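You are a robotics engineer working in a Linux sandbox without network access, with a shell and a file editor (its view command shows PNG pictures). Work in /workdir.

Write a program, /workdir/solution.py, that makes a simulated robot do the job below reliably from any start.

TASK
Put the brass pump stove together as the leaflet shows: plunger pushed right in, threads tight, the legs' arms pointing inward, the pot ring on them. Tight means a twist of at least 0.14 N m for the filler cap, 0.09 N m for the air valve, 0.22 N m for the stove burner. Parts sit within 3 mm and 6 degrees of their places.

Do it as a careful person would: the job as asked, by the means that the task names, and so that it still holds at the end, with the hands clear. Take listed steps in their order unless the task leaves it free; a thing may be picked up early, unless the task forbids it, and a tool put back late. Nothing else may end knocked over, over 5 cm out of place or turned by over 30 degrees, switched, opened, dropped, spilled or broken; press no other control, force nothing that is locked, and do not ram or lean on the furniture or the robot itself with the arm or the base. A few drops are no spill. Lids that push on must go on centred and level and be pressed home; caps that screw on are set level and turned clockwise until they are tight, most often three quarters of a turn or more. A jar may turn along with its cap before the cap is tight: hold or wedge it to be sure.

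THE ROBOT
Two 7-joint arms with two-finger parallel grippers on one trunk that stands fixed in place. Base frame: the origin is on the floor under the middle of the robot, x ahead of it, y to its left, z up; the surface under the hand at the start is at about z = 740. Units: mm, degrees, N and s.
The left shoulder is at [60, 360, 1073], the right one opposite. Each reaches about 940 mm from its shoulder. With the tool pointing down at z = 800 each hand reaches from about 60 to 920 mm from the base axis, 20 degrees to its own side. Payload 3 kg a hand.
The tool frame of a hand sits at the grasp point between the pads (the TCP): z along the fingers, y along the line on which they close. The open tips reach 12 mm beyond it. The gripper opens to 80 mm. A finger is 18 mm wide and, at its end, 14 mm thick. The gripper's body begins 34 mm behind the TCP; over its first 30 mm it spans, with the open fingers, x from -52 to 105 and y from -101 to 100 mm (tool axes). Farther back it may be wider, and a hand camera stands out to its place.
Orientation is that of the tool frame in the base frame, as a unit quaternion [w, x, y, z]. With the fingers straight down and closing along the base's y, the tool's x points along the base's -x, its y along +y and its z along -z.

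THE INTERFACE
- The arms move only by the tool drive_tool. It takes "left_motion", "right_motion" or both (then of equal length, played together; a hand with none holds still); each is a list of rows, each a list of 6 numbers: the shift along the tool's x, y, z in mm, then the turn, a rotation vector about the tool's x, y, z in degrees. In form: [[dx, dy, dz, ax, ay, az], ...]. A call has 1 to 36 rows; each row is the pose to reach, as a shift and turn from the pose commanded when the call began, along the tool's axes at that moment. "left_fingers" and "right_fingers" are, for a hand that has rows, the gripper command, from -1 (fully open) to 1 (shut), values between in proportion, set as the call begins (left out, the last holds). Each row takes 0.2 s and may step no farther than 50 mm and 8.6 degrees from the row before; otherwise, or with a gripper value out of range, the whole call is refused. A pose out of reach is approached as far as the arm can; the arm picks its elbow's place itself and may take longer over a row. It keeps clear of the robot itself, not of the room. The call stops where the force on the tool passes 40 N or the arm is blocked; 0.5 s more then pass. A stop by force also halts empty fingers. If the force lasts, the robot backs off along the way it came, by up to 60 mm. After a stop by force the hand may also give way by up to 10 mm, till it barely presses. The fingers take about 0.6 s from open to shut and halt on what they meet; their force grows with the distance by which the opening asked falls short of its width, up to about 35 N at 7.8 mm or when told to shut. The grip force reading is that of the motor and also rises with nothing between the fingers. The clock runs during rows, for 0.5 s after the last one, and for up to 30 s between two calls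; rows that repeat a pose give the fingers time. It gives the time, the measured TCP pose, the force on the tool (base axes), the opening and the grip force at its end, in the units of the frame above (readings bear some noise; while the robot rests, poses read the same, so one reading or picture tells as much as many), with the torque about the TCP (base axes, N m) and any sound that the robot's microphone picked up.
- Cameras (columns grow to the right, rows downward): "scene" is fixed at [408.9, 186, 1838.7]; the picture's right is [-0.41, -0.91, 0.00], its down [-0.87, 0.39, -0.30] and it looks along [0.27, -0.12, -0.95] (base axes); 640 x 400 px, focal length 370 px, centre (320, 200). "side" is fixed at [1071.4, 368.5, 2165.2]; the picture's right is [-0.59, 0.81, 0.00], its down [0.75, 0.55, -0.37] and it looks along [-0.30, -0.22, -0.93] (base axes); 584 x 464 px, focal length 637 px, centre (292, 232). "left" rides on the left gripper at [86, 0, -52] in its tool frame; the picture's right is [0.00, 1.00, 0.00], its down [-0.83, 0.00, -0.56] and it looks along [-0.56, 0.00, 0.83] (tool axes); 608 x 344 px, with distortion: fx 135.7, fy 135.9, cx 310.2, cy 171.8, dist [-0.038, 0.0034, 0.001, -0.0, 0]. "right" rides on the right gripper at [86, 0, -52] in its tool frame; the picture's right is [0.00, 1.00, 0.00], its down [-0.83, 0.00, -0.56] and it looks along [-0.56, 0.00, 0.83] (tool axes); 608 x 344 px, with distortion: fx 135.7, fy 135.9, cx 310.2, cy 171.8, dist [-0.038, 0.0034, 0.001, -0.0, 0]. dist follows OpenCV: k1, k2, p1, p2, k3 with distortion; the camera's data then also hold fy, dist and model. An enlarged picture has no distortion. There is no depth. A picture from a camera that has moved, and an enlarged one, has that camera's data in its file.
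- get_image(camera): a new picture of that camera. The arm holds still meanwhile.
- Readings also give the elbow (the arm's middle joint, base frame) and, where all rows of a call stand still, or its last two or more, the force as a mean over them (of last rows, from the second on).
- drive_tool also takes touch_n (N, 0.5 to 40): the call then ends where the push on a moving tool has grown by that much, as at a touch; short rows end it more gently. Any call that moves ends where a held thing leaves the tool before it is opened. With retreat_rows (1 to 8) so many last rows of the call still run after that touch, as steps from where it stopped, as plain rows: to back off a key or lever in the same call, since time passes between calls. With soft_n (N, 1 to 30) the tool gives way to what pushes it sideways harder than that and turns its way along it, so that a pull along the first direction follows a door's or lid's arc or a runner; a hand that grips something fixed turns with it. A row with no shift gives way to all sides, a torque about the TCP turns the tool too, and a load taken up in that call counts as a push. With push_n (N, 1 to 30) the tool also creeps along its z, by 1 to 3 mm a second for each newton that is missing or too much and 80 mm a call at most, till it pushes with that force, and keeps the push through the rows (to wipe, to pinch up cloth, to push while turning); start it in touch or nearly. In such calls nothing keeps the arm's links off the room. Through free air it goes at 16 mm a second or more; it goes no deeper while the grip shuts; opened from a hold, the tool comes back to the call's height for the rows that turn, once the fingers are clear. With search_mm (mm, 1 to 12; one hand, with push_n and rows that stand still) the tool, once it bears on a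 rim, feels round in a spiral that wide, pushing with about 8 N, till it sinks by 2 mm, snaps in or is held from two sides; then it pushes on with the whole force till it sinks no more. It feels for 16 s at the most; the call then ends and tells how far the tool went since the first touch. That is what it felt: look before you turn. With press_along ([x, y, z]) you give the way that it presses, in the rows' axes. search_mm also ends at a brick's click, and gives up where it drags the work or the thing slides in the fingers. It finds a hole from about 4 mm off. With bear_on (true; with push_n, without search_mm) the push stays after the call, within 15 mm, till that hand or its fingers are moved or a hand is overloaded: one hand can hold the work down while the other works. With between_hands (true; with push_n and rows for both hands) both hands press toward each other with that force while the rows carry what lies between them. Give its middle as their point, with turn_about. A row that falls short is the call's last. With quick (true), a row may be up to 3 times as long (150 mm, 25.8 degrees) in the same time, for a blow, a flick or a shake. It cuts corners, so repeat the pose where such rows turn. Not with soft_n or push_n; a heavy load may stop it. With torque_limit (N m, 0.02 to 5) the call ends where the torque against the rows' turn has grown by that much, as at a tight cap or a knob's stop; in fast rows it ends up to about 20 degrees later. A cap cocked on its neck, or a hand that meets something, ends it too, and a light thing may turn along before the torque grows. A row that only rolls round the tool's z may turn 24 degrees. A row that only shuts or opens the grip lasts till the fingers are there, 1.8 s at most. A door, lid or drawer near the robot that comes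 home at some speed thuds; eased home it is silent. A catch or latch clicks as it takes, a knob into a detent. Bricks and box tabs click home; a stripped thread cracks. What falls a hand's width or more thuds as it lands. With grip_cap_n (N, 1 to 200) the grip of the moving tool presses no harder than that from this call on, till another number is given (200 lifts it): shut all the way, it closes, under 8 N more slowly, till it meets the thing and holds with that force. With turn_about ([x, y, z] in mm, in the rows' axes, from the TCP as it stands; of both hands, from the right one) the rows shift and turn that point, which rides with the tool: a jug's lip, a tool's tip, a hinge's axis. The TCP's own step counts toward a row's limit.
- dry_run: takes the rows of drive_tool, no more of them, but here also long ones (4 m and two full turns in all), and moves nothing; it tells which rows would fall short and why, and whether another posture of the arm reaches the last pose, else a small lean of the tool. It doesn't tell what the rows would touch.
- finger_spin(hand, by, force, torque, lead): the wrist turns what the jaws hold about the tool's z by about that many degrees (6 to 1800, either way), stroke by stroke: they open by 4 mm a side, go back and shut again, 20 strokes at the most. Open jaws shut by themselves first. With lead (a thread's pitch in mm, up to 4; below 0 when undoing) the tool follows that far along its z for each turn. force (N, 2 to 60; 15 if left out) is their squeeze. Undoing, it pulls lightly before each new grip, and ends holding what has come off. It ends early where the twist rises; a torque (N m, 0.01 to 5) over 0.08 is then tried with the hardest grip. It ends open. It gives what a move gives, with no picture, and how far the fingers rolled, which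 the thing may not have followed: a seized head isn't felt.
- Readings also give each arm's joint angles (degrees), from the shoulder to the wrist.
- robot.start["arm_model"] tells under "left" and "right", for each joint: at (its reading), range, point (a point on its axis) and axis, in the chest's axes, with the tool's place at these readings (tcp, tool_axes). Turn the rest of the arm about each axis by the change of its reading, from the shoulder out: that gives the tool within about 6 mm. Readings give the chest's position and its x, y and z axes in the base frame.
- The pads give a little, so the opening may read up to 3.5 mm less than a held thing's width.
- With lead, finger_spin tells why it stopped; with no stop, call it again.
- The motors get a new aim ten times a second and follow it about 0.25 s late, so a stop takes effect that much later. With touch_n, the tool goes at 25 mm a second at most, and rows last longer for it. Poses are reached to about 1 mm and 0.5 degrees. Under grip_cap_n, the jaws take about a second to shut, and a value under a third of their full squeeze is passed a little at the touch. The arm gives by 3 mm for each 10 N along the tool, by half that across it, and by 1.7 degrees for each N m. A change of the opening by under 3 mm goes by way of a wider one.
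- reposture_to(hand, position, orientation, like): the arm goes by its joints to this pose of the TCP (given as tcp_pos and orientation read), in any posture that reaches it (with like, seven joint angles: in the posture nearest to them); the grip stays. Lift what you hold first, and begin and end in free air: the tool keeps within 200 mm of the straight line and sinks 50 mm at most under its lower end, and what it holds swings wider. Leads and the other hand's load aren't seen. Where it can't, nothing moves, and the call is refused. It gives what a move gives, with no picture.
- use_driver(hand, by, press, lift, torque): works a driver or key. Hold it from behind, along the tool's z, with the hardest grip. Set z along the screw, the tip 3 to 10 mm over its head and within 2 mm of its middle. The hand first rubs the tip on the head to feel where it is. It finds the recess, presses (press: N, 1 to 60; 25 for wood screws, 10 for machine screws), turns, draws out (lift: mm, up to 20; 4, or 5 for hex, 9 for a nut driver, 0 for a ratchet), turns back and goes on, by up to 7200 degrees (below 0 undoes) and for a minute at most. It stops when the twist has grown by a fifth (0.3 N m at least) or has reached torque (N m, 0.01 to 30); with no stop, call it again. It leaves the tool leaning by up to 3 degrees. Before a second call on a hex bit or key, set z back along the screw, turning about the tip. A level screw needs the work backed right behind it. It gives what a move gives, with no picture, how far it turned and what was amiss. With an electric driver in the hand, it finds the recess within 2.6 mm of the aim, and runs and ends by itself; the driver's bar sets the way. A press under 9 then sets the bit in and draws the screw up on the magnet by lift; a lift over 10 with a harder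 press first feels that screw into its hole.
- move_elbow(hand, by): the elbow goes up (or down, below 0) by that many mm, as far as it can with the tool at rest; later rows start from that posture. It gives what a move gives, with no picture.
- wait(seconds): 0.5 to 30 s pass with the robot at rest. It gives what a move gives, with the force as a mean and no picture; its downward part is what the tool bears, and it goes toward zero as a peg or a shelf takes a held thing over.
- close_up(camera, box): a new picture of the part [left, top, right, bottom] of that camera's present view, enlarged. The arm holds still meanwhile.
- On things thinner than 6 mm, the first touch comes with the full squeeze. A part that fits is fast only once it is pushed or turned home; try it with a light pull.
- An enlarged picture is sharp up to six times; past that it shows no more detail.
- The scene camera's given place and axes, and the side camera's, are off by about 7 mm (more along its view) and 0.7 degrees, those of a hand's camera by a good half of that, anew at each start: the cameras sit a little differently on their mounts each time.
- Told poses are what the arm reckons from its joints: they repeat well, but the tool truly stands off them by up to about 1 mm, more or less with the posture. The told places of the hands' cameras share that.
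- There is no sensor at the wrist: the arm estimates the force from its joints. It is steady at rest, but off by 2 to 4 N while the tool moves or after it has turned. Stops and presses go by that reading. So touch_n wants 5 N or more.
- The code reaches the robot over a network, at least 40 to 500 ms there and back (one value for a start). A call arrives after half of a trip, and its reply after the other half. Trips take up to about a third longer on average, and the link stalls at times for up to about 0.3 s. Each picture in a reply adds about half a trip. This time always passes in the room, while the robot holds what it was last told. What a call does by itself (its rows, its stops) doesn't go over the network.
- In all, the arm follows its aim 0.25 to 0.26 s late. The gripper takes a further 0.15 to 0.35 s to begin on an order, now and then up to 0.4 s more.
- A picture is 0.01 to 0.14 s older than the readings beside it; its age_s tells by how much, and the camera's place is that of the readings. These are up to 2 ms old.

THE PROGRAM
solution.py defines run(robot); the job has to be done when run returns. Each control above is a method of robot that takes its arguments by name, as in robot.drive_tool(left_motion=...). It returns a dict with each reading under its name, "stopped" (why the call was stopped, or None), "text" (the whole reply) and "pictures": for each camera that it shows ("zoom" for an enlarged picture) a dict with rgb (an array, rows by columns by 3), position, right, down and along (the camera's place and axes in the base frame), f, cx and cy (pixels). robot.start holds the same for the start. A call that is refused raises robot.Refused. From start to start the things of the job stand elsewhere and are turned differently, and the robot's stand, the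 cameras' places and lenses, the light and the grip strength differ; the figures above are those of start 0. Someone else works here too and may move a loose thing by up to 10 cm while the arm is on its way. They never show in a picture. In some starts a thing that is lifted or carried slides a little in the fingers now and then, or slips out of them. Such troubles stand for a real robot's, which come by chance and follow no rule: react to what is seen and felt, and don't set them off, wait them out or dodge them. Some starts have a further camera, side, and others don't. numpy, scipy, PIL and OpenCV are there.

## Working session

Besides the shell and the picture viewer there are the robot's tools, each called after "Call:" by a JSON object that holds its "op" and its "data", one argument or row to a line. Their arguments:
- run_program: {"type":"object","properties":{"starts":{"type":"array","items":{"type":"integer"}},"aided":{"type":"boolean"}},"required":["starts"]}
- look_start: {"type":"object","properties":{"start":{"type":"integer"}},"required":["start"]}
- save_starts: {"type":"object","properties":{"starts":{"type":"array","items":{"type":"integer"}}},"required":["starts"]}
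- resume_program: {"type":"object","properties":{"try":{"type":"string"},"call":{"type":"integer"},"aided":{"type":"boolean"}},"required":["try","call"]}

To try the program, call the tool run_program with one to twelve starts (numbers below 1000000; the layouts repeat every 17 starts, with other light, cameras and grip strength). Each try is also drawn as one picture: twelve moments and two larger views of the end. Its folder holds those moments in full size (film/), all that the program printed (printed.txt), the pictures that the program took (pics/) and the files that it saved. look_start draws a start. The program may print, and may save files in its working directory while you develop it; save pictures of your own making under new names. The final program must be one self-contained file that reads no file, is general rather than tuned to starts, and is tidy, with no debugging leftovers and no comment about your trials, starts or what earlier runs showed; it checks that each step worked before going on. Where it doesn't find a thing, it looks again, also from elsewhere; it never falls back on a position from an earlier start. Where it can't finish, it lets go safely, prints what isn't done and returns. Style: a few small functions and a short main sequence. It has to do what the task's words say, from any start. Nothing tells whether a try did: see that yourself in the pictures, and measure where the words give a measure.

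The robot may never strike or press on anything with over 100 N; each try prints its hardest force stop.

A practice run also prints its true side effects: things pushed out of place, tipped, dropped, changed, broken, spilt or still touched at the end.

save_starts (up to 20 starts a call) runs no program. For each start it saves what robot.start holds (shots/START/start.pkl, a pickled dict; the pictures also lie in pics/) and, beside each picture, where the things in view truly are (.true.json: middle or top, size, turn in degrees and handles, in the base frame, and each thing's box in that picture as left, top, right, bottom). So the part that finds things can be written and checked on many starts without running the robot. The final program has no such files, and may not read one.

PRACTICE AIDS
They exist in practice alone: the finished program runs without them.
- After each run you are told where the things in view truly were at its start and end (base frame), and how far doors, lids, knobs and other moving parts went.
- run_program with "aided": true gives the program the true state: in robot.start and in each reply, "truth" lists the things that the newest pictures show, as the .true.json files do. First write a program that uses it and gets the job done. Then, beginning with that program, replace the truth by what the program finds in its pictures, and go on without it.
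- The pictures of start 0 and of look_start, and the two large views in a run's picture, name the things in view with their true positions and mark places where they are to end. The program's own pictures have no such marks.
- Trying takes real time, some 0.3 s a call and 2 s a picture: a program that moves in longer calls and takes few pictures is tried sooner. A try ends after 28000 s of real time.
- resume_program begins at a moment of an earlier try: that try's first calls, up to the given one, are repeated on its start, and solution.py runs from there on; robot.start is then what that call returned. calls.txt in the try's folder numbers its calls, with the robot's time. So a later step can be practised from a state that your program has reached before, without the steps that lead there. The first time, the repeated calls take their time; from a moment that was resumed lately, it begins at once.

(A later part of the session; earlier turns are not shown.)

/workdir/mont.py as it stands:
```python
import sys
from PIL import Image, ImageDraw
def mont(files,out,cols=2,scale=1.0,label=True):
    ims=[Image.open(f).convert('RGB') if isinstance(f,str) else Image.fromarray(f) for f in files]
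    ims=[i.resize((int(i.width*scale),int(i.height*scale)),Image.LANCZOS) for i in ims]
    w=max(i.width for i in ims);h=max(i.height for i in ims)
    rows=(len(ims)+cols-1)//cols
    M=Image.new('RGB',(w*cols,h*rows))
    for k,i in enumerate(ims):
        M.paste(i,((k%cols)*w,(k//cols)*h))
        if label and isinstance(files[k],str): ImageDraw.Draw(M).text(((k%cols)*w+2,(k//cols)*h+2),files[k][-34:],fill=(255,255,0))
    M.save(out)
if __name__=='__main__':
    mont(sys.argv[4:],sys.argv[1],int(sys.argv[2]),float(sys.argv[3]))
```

View /workdir/v/e.png

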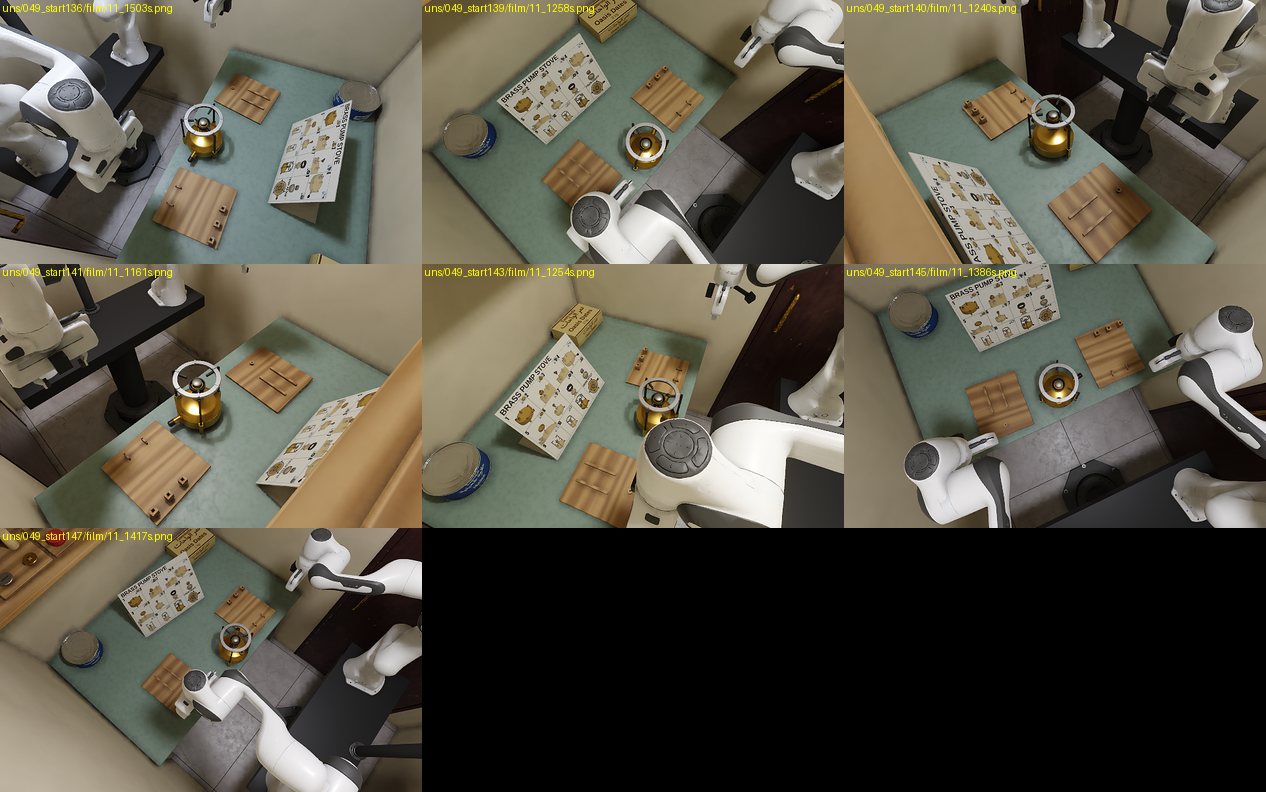

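Call:
{"op": "run_program", "data": {
  "starts": [146,148,150,151,152,154,155,159,161,166]
}}

```text
start 146: the program ran to its end; ended at 1093 s after 532 calls; force stops 0; side effects: none; picture: runs/050_start146/film.png
truly, at the start (base frame, mm): brass stove tank middle [776.0, 22.0, 798.0], turned -112.0 degrees; pump plunger middle [651.0, -283.0, 773.0], turned -179.0 degrees; spirit dish middle [600.0, 386.0, 746.0], turned -132.0 degrees; flame ring middle [731.0, -276.0, 761.0], turned -89.0 degrees; flame spreader middle [592.0, -333.0, 748.0], turned -77.0 degrees; stove leg middle [824.0, -254.0, 838.0], turned 1.0 degrees; stove leg middle [825.0, -314.0, 838.0], turned 1.0 degrees; stove leg middle [827.0, -374.0, 838.0], turned 1.0 degrees; pot ring middle [820.0, 323.0, 768.0], turned -94.0 degrees; filler cap middle [627.0, 492.0, 751.0], turned 72.0 degrees; air valve middle [696.0, 198.0, 754.0], turned -142.0 degrees; stove burner middle [598.0, 83.0, 774.0], turned 133.0 degrees; burner board middle [746.0, -275.0, 761.0], turned -89.0 degrees; grate board middle [775.0, 326.0, 752.0], turned -94.0 degrees
truly, at the end (base frame, mm): brass stove tank middle [707.0, -19.0, 798.0], turned -101.0 degrees; pump plunger middle [692.0, -95.0, 775.0], turned 169.0 degrees; spirit dish middle [709.0, -14.0, 846.0], turned -159.0 degrees; flame ring middle [708.0, -14.0, 898.0], turned -55.0 degrees; flame spreader middle [709.0, -13.0, 911.0], turned -122.0 degrees; stove leg middle [757.0, -56.0, 850.0], turned -41.0 degrees; stove leg middle [721.0, 51.0, 850.0], turned 79.0 degrees; stove leg middle [646.0, -35.0, 850.0], turned -161.0 degrees; pot ring middle [707.0, -13.0, 935.0], turned -40.0 degrees; filler cap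 middle [666.0, 23.0, 830.0], turned 32.0 degrees; air valve middle [666.0, 23.0, 847.0], turned 154.0 degrees; stove burner middle [708.0, -13.0, 877.0], turned 138.0 degrees; burner board middle [746.0, -275.0, 761.0], turned -89.0 degrees; grate board middle [775.0, 326.0, 752.0], turned -94.0 degrees
Trouble: the flame spreader has slipped out of the fingers.

start 148: the program ran to its end; ended at 1194 s after 581 calls; force stops 1, the hardest at 40 N; side effects: none; picture: runs/050_start148/film.png
truly, at the start (base frame, mm): brass stove tank middle [790.0, -69.0, 798.0], turned 179.0 degrees; pump plunger middle [651.0, -306.0, 773.0], turned -180.0 degrees; spirit dish middle [638.0, -40.0, 746.0], turned 133.0 degrees; flame ring middle [721.0, -214.0, 761.0], turned -161.0 degrees; flame spreader middle [713.0, -451.0, 748.0], turned 118.0 degrees; stove leg middle [824.0, -280.0, 838.0], turned 0.0 degrees; stove leg middle [824.0, -340.0, 838.0], turned 0.0 degrees; stove leg middle [824.0, -400.0, 838.0], turned 0.0 degrees; pot ring middle [830.0, 156.0, 758.0], turned 165.0 degrees; filler cap middle [692.0, 447.0, 751.0], turned -60.0 degrees; air valve middle [704.0, 212.0, 766.0], turned -22.0 degrees; stove burner middle [635.0, -88.0, 774.0], turned -108.0 degrees; burner board middle [745.0, -300.0, 761.0], turned -90.0 degrees; grate board middle [761.0, 281.0, 752.0], turned -89.0 degrees
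truly, at the end (base frame, mm): brass stove tank middle [674.0, -45.0, 798.0], turned -118.0 degrees; pump plunger middle [637.0, -114.0, 775.0], turned 152.0 degrees; spirit dish middle [676.0, -40.0, 846.0], turned 90.0 degrees; flame ring middle [677.0, -40.0, 898.0], turned -98.0 degrees; flame spreader middle [676.0, -40.0, 911.0], turned 74.0 degrees; stove leg middle [712.0, -96.0, 850.0], turned -58.0 degrees; stove leg middle [708.0, 18.0, 850.0], turned 62.0 degrees; stove leg middle [610.0, -42.0, 850.0], turned -178.0 degrees; pot ring middle [677.0, -39.0, 935.0], turned 121.0 degrees; filler cap middle [647.0, 8.0, 830.0], turned -149.0 degrees; air valve middle [647.0, 8.0, 847.0], turned -28.0 degrees; stove burner middle [677.0, -40.0, 877.0], turned 87.0 degrees; burner board middle [745.0, -300.0, 761.0], turned -90.0 degrees; grate board middle [767.0, 273.0, 752.0], turned -89.0 degrees

start 150: the program ran to its end; ended at 1365 s after 580 calls; force stops 0; side effects: none; picture: runs/050_start150/film.png
truly, at the start (base frame, mm): brass stove tank middle [766.0, 48.0, 798.0], turned 138.0 degrees; pump plunger middle [653.0, -274.0, 773.0], turned -178.0 degrees; spirit dish middle [780.0, 456.0, 758.0], turned -92.0 degrees; flame ring middle [773.0, -152.0, 761.0], turned -73.0 degrees; flame spreader middle [563.0, -313.0, 748.0], turned -77.0 degrees; stove leg middle [826.0, -244.0, 838.0], turned 1.0 degrees; stove leg middle [827.0, -304.0, 838.0], turned 1.0 degrees; stove leg middle [829.0, -364.0, 838.0], turned 1.0 degrees; pot ring middle [815.0, 334.0, 768.0], turned -94.0 degrees; filler cap middle [621.0, 328.0, 757.0], turned 159.0 degrees; air valve middle [590.0, 441.0, 754.0], turned -77.0 degrees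; stove burner middle [938.0, -219.0, 774.0], turned -134.0 degrees; burner board middle [747.0, -266.0, 761.0], turned -89.0 degrees; grate board middle [771.0, 337.0, 752.0], turned -94.0 degrees
truly, at the end (base frame, mm): brass stove tank middle [676.0, -25.0, 798.0], turned -91.0 degrees; pump plunger middle [675.0, -103.0, 775.0], turned 179.0 degrees; spirit dish middle [677.0, -20.0, 846.0], turned -93.0 degrees; flame ring middle [677.0, -20.0, 898.0], turned -87.0 degrees; flame spreader middle [677.0, -20.0, 911.0], turned -87.0 degrees; stove leg middle [732.0, -52.0, 850.0], turned -31.0 degrees; stove leg middle [678.0, 45.0, 850.0], turned 89.0 degrees; stove leg middle [620.0, -52.0, 850.0], turned -151.0 degrees; pot ring middle [677.0, -20.0, 935.0], turned -31.0 degrees; filler cap middle [628.0, 9.0, 830.0], turned 91.0 degrees; air valve middle [628.0, 9.0, 847.0], turned -30.0 degrees; stove burner middle [676.0, -20.0, 877.0], turned -21.0 degrees; burner board middle [745.0, -267.0, 761.0], turned -89.0 degrees; grate board middle [771.0, 337.0, 752.0], turned -94.0 degrees

start 151: the program ran to its end; ended at 1284 s after 624 calls; force stops 0; side effects: none; picture: runs/050_start151/film.png
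truly, at the start (base frame, mm): brass stove tank middle [816.0, 99.0, 798.0], turned -180.0 degrees; pump plunger middle [651.0, -205.0, 773.0], turned -180.0 degrees; spirit dish middle [601.0, 275.0, 746.0], turned 73.0 degrees; flame ring middle [730.0, -200.0, 761.0], turned -90.0 degrees; flame spreader middle [868.0, -60.0, 748.0], turned 152.0 degrees; stove leg middle [824.0, -180.0, 838.0], turned 0.0 degrees; stove leg middle [824.0, -240.0, 838.0], turned 0.0 degrees; stove leg middle [824.0, -300.0, 838.0], turned 0.0 degrees; pot ring middle [827.0, 407.0, 768.0], turned -88.0 degrees; filler cap middle [643.0, 176.0, 751.0], turned 41.0 degrees; air valve middle [604.0, 527.0, 754.0], turned 24.0 degrees; stove burner middle [582.0, -37.0, 774.0], turned 2.0 degrees; burner board middle [745.0, -200.0, 761.0], turned -90.0 degrees; grate board middle [782.0, 405.0, 752.0], turned -88.0 degrees
truly, at the end (base frame, mm): brass stove tank middle [667.0, 25.0, 798.0], turned -110.0 degrees; pump plunger middle [641.0, -49.0, 775.0], turned -19.0 degrees; spirit dish middle [670.0, 31.0, 846.0], turned 53.0 degrees; flame ring middle [669.0, 31.0, 898.0], turned -65.0 degrees; flame spreader middle [669.0, 31.0, 911.0], turned 42.0 degrees; stove leg middle [711.0, -19.0, 850.0], turned -50.0 degrees; stove leg middle [693.0, 92.0, 850.0], turned 70.0 degrees; stove leg middle [605.0, 19.0, 850.0], turned -170.0 degrees; pot ring middle [671.0, 30.0, 935.0], turned -50.0 degrees; filler cap middle [633.0, 73.0, 830.0], turned 65.0 degrees; air valve middle [633.0, 73.0, 847.0], turned -20.0 degrees; stove burner middle [669.0, 30.0, 877.0], turned -23.0 degrees; grate board middle [782.0, 405.0, 752.0], turned -88.0 degrees; burner board middle [745.0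, -202.0, 761.0], turned -90.0 degrees
Trouble: the leg 1 has slipped out of the fingers.
Trouble: the pot ring has slipped out of the fingers.

start 152: the program ran to its end; ended at 1192 s after 558 calls; force stops 0; side effects: none; picture: runs/050_start152/film.png
truly, at the start (base frame, mm): brass stove tank middle [800.0, -11.0, 798.0], turned 20.0 degrees; pump plunger middle [664.0, -311.0, 773.0], turned 174.0 degrees; spirit dish middle [620.0, 193.0, 758.0], turned 38.0 degrees; flame ring middle [744.0, -313.0, 761.0], turned -96.0 degrees; flame spreader middle [817.0, -483.0, 748.0], turned -92.0 degrees; stove leg middle [839.0, -302.0, 838.0], turned -6.0 degrees; stove leg middle [833.0, -362.0, 838.0], turned -6.0 degrees; stove leg middle [827.0, -422.0, 838.0], turned -6.0 degrees; pot ring middle [802.0, 262.0, 768.0], turned -97.0 degrees; filler cap middle [691.0, 440.0, 751.0], turned 48.0 degrees; air valve middle [573.0, 88.0, 754.0], turned 65.0 degrees; stove burner middle [667.0, -415.0, 786.0], turned 79.0 degrees; grate board middle [757.0, 268.0, 752.0], turned -97.0 degrees
truly, at the end (base frame, mm): brass stove tank middle [705.0, 4.0, 798.0], turned -90.0 degrees; pump plunger middle [704.0, -74.0, 775.0], turned 180.0 degrees; spirit dish middle [705.0, 9.0, 846.0], turned 22.0 degrees; flame ring middle [705.0, 10.0, 898.0], turned -67.0 degrees; flame spreader middle [705.0, 9.0, 911.0], turned -122.0 degrees; stove leg middle [761.0, -24.0, 850.0], turned -30.0 degrees; stove leg middle [705.0, 74.0, 850.0], turned 90.0 degrees; stove leg middle [648.0, -23.0, 850.0], turned -150.0 degrees; pot ring middle [706.0, 9.0, 935.0], turned -31.0 degrees; filler cap middle [656.0, 37.0, 830.0], turned -153.0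 degrees; air valve middle [656.0, 37.0, 847.0], turned 120.0 degrees; stove burner middle [705.0, 9.0, 877.0], turned 82.0 degrees; burner board middle [758.0, -315.0, 761.0], turned -96.0 degrees; grate board middle [757.0, 268.0, 752.0], turned -97.0 degrees

start 154: the program ran to its end; ended at 983 s after 504 calls; force stops 0; side effects: none; picture: runs/050_start154/film.png
truly, at the start (base frame, mm): brass stove tank middle [776.0, 99.0, 798.0], turned -108.0 degrees; pump plunger middle [661.0, -214.0, 773.0], turned -173.0 degrees; spirit dish middle [645.0, 367.0, 758.0], turned 142.0 degrees; flame ring middle [742.0, -172.0, 761.0], turned 92.0 degrees; flame spreader middle [827.0, -113.0, 760.0], turned -28.0 degrees; stove leg middle [831.0, -168.0, 838.0], turned 7.0 degrees; stove leg middle [838.0, -228.0, 838.0], turned 7.0 degrees; stove leg middle [845.0, -287.0, 838.0], turned 7.0 degrees; pot ring middle [777.0, 393.0, 768.0], turned -99.0 degrees; filler cap middle [572.0, 357.0, 751.0], turned 50.0 degrees; air valve middle [754.0, 504.0, 766.0], turned -10.0 degrees; stove burner middle [644.0, -312.0, 786.0], turned 111.0 degrees; grate board middle [732.0, 399.0, 752.0], turned -99.0 degrees; burner board middle [755.0, -197.0, 761.0], turned -83.0 degrees
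truly, at the end (base frame, mm): brass stove tank middle [660.0, 58.0, 798.0], turned -89.0 degrees; pump plunger middle [661.0, -20.0, 775.0], turned -179.0 degrees; spirit dish middle [659.0, 64.0, 846.0], turned 69.0 degrees; flame ring middle [660.0, 64.0, 898.0], turned 109.0 degrees; flame spreader middle [659.0, 64.0, 911.0], turned 109.0 degrees; stove leg middle [716.0, 32.0, 850.0], turned -29.0 degrees; stove leg middle [657.0, 129.0, 850.0], turned 92.0 degrees; stove leg middle [604.0, 30.0, 850.0], turned -149.0 degrees; pot ring middle [659.0, 63.0, 935.0], turned 152.0 degrees; filler cap middle [610.0, 90.0, 830.0], turned 23.0 degrees; air valve middle [610.0, 90.0, 847.0], turned -28.0 degrees; stove burner middle [659.0, 64.0, 877.0], turned 107.0 degrees; grate board middle [732.0, 399.0, 752.0], turned -99.0 degrees; burner board middle [754.0, -198.0, 761.0], turned -83.0 degrees

start 155: the program ran to its end; ended at 1269 s after 603 calls; force stops 0; side effects: none; picture: runs/050_start155/film.png
truly, at the start (base frame, mm): brass stove tank middle [776.0, 10.0, 798.0], turned 86.0 degrees; pump plunger middle [663.0, -333.0, 773.0], turned -170.0 degrees; spirit dish middle [603.0, 270.0, 746.0], turned 17.0 degrees; flame ring middle [741.0, -314.0, 761.0], turned -80.0 degrees; flame spreader middle [900.0, -246.0, 748.0], turned 51.0 degrees; stove leg middle [830.0, -279.0, 838.0], turned 10.0 degrees; stove leg middle [840.0, -338.0, 838.0], turned 10.0 degrees; stove leg middle [850.0, -397.0, 838.0], turned 10.0 degrees; pot ring middle [810.0, 280.0, 768.0], turned -90.0 degrees; filler cap middle [676.0, 445.0, 751.0], turned -17.0 degrees; air valve middle [921.0, 236.0, 754.0], turned -84.0 degrees;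 stove burner middle [627.0, 12.0, 774.0], turned 105.0 degrees; grate board middle [765.0, 280.0, 752.0], turned -90.0 degrees; burner board middle [755.0, -312.0, 761.0], turned -80.0 degrees
truly, at the end (base frame, mm): brass stove tank middle [702.0, -21.0, 798.0], turned -83.0 degrees; pump plunger middle [712.0, -99.0, 775.0], turned -173.0 degrees; spirit dish middle [702.0, -16.0, 846.0], turned -21.0 degrees; flame ring middle [702.0, -16.0, 898.0], turned -57.0 degrees; flame spreader middle [702.0, -16.0, 911.0], turned 150.0 degrees; stove leg middle [763.0, -41.0, 850.0], turned -22.0 degrees; stove leg middle [693.0, 50.0, 850.0], turned 98.0 degrees; stove leg middle [650.0, -56.0, 850.0], turned -143.0 degrees; pot ring middle [701.0, -16.0, 935.0], turned -143.0 degrees; filler cap middle [650.0, 6.0, 830.0], turned -114.0 degrees; air valve middle [650.0, 6.0, 847.0], turned -7.0 degrees; stove burner middle [702.0, -16.0, 877.0], turned 77.0 degrees; burner board middle [756.0, -314.0, 761.0], turned -81.0 degrees; grate board middle [765.0, 280.0, 752.0], turned -90.0 degrees

start 159: the program ran to its end; ended at 1021 s after 546 calls; force stops 0; side effects: none; picture: runs/050_start159/film.png
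truly, at the start (base frame, mm): brass stove tank middle [815.0, 8.0, 798.0], turned -138.0 degrees; pump plunger middle [651.0, -327.0, 773.0], turned 178.0 degrees; spirit dish middle [673.0, 205.0, 758.0], turned -90.0 degrees; flame ring middle [731.0, -324.0, 761.0], turned -92.0 degrees; flame spreader middle [698.0, -428.0, 760.0], turned 115.0 degrees; stove leg middle [825.0, -307.0, 838.0], turned -2.0 degrees; stove leg middle [824.0, -367.0, 838.0], turned -2.0 degrees; stove leg middle [822.0, -427.0, 838.0], turned -2.0 degrees; pot ring middle [810.0, 280.0, 768.0], turned -90.0 degrees; filler cap middle [646.0, 119.0, 751.0], turned -104.0 degrees; air valve middle [600.0, 223.0, 754.0], turned -157.0 degrees; stove burner middle [586.0, -20.0, 774.0], turned 0.0 degrees; grate board middle [765.0, 280.0, 752.0], turned -90.0 degrees; burner board middle [746.0, -325.0, 761.0], turned -92.0 degrees
truly, at the end (base frame, mm): brass stove tank middle [689.0, -39.0, 798.0], turned -86.0 degrees; pump plunger middle [694.0, -118.0, 775.0], turned -176.0 degrees; spirit dish middle [688.0, -33.0, 846.0], turned -86.0 degrees; flame ring middle [688.0, -34.0, 898.0], turned -67.0 degrees; flame spreader middle [689.0, -33.0, 911.0], turned 149.0 degrees; stove leg middle [748.0, -62.0, 850.0], turned -26.0 degrees; stove leg middle [685.0, 31.0, 850.0], turned 94.0 degrees; stove leg middle [634.0, -69.0, 850.0], turned -146.0 degrees; pot ring middle [688.0, -33.0, 935.0], turned -87.0 degrees; filler cap middle [638.0, -8.0, 830.0], turned -41.0 degrees; air valve middle [638.0, -8.0, 847.0], turned 169.0 degrees; stove burner middle [688.0, -33.0, 877.0], turned -9.0 degrees; burner board middle [745.0, -325.0, 761.0], turned -92.0 degrees; grate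 board middle [765.0, 280.0, 752.0], turned -90.0 degrees
Trouble: the pump plunger has slipped out of the fingers.

start 161: the program ran to its end; ended at 1119 s after 551 calls; force stops 0; side effects: none; picture: runs/050_start161/film.png
truly, at the start (base frame, mm): brass stove tank middle [884.0, 28.0, 798.0], turned -100.0 degrees; pump plunger middle [651.0, -256.0, 773.0], turned -180.0 degrees; spirit dish middle [714.0, 517.0, 746.0], turned -44.0 degrees; flame ring middle [733.0, -203.0, 761.0], turned -105.0 degrees; flame spreader middle [585.0, -91.0, 748.0], turned -121.0 degrees; stove leg middle [824.0, -230.0, 838.0], turned 0.0 degrees; stove leg middle [824.0, -290.0, 838.0], turned 0.0 degrees; stove leg middle [824.0, -350.0, 838.0], turned 0.0 degrees; pot ring middle [792.0, 362.0, 768.0], turned -96.0 degrees; filler cap middle [653.0, 244.0, 757.0], turned -73.0 degrees; air valve middle [651.0, 452.0, 766.0], turned 50.0 degrees; stove burner middle [728.0, 6.0, 774.0], turned -120.0 degrees; burner board middle [745.0, -250.0, 761.0], turned -90.0 degrees; grate board middle [748.0, 367.0, 752.0], turned -96.0 degrees
truly, at the end (base frame, mm): brass stove tank middle [686.0, 8.0, 798.0], turned -110.0 degrees; pump plunger middle [659.0, -65.0, 775.0], turned 160.0 degrees; spirit dish middle [687.0, 13.0, 846.0], turned 11.0 degrees; flame ring middle [687.0, 13.0, 898.0], turned -78.0 degrees; flame spreader middle [687.0, 14.0, 911.0], turned -142.0 degrees; stove leg middle [730.0, -37.0, 850.0], turned -49.0 degrees; stove leg middle [710.0, 74.0, 850.0], turned 70.0 degrees; stove leg middle [622.0, 2.0, 850.0], turned -170.0 degrees; pot ring middle [687.0, 14.0, 935.0], turned -50.0 degrees; filler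 cap middle [652.0, 56.0, 830.0], turned -6.0 degrees; air valve middle [652.0, 56.0, 847.0], turned -19.0 degrees; stove burner middle [688.0, 13.0, 877.0], turned 175.0 degrees; grate board middle [748.0, 367.0, 752.0], turned -96.0 degrees; burner board middle [745.0, -250.0, 761.0], turned -90.0 degrees

start 166: the program ran to its end; ended at 898 s after 498 calls; force stops 0; side effects: none; picture: runs/050_start166/film.png
truly, at the start (base frame, mm): brass stove tank middle [806.0, 6.0, 798.0], turned -147.0 degrees; pump plunger middle [651.0, -306.0, 773.0], turned -180.0 degrees; spirit dish middle [702.0, 459.0, 746.0], turned 62.0 degrees; flame ring middle [730.0, -300.0, 761.0], turned -90.0 degrees; flame spreader middle [771.0, -453.0, 748.0], turned -163.0 degrees; stove leg middle [824.0, -280.0, 838.0], turned 0.0 degrees; stove leg middle [824.0, -340.0, 838.0], turned 0.0 degrees; stove leg middle [824.0, -400.0, 838.0], turned 0.0 degrees; pot ring middle [810.0, 280.0, 768.0], turned -90.0 degrees; filler cap middle [590.0, 301.0, 751.0], turned -175.0 degrees; air valve middle [574.0, 232.0, 754.0], turned -136.0 degrees; stove burner middle [689.0, -42.0, 760.0], turned 141.0 degrees; grate board middle [765.0, 280.0, 752.0], turned -90.0 degrees; burner board middle [745.0, -300.0, 761.0], turned -90.0 degrees
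truly, at the end (base frame, mm): brass stove tank middle [681.0, -47.0, 798.0], turned -117.0 degrees; pump plunger middle [646.0, -116.0, 775.0], turned 153.0 degrees; spirit dish middle [685.0, -42.0, 846.0], turned -12.0 degrees; flame ring middle [683.0, -42.0, 898.0], turned -59.0 degrees; flame spreader middle [684.0, -43.0, 911.0], turned 157.0 degrees; stove leg middle [720.0, -98.0, 850.0], turned -57.0 degrees; stove leg middle [714.0, 17.0, 850.0], turned 63.0 degrees; stove leg middle [619.0, -45.0, 850.0], turned -177.0 degrees; pot ring middle [685.0, -43.0, 935.0], turned -57.0 degrees; filler cap middle [654.0, 5.0, 830.0], turned 144.0 degrees; air valve middle [654.0, 5.0, 847.0], turned 152.0 degrees; stove burner middle [684.0, -42.0, 877.0], turned 152.0 degrees; burner board middle [745.0, -300.0, 761.0], turned -90.0 degrees; grate board middle [765.0, 280.0, 752.0], turned -90.0 degrees
```

```bash
cd /workdir; for d in runs/049_start136 runs/050_start166; do cmp solution.py $d/solution.py && echo same; done; grep -c "Not done" runs/049_*/printed.txt runs/050_*/printed.txt | grep -v ':0' ; grep -H . runs/049_*/printed.txt runs/050_*/printed.txt | sed 's/.printed.txt//'; grep -i -E "force|stop" runs/050_start148/calls.txt | head -5 | cut -c1-200; grep -il "blocked" runs/049_*/calls.txt runs/050_*/calls.txt; python mont.py v/e2.png 4 0.5 $(for s in 146 148 150 151 152 154 155 159 161 166; do ls runs/050_start$s/film/11*; done)
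```

```text
same
same
runs/049_start136:Trouble: the burner is not where it was thought to be.
runs/049_start143:Trouble: the filler cap has slipped out of the fingers.
runs/049_start145:Trouble: the flame ring is not where it was thought to be.
runs/050_start146:Trouble: the flame spreader has slipped out of the fingers.
runs/050_start151:Trouble: the leg 1 has slipped out of the fingers.
runs/050_start151:Trouble: the pot ring has slipped out of the fingers.
runs/050_start159:Trouble: the pump plunger has slipped out of the fingers.
```

View /workdir/v/e2.png

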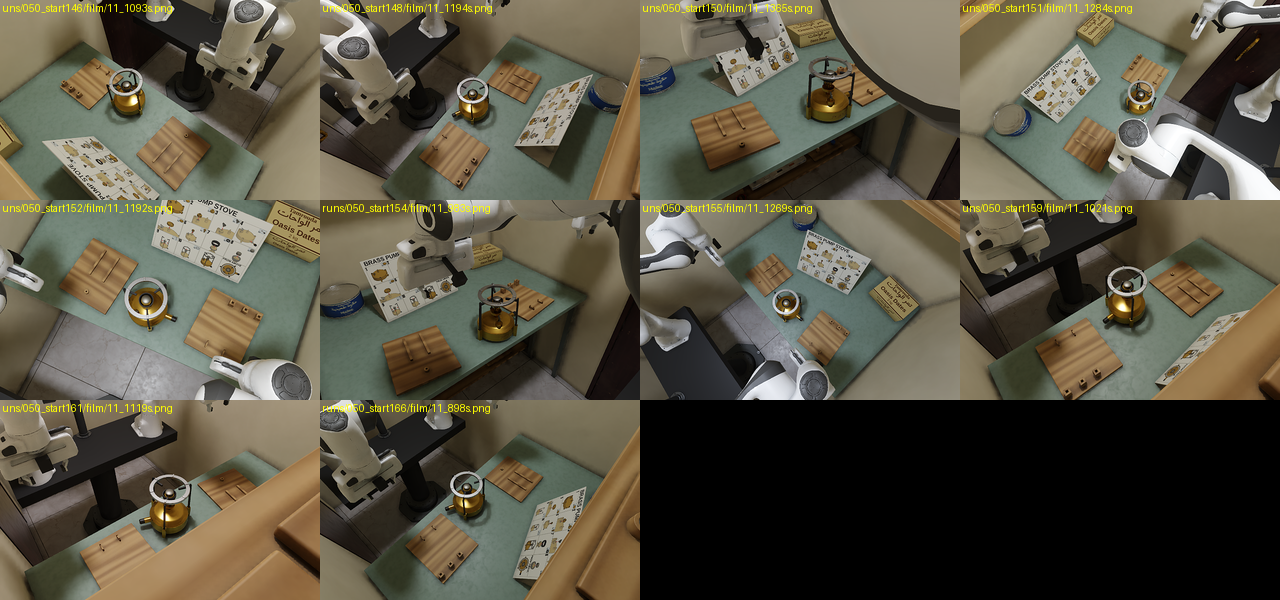

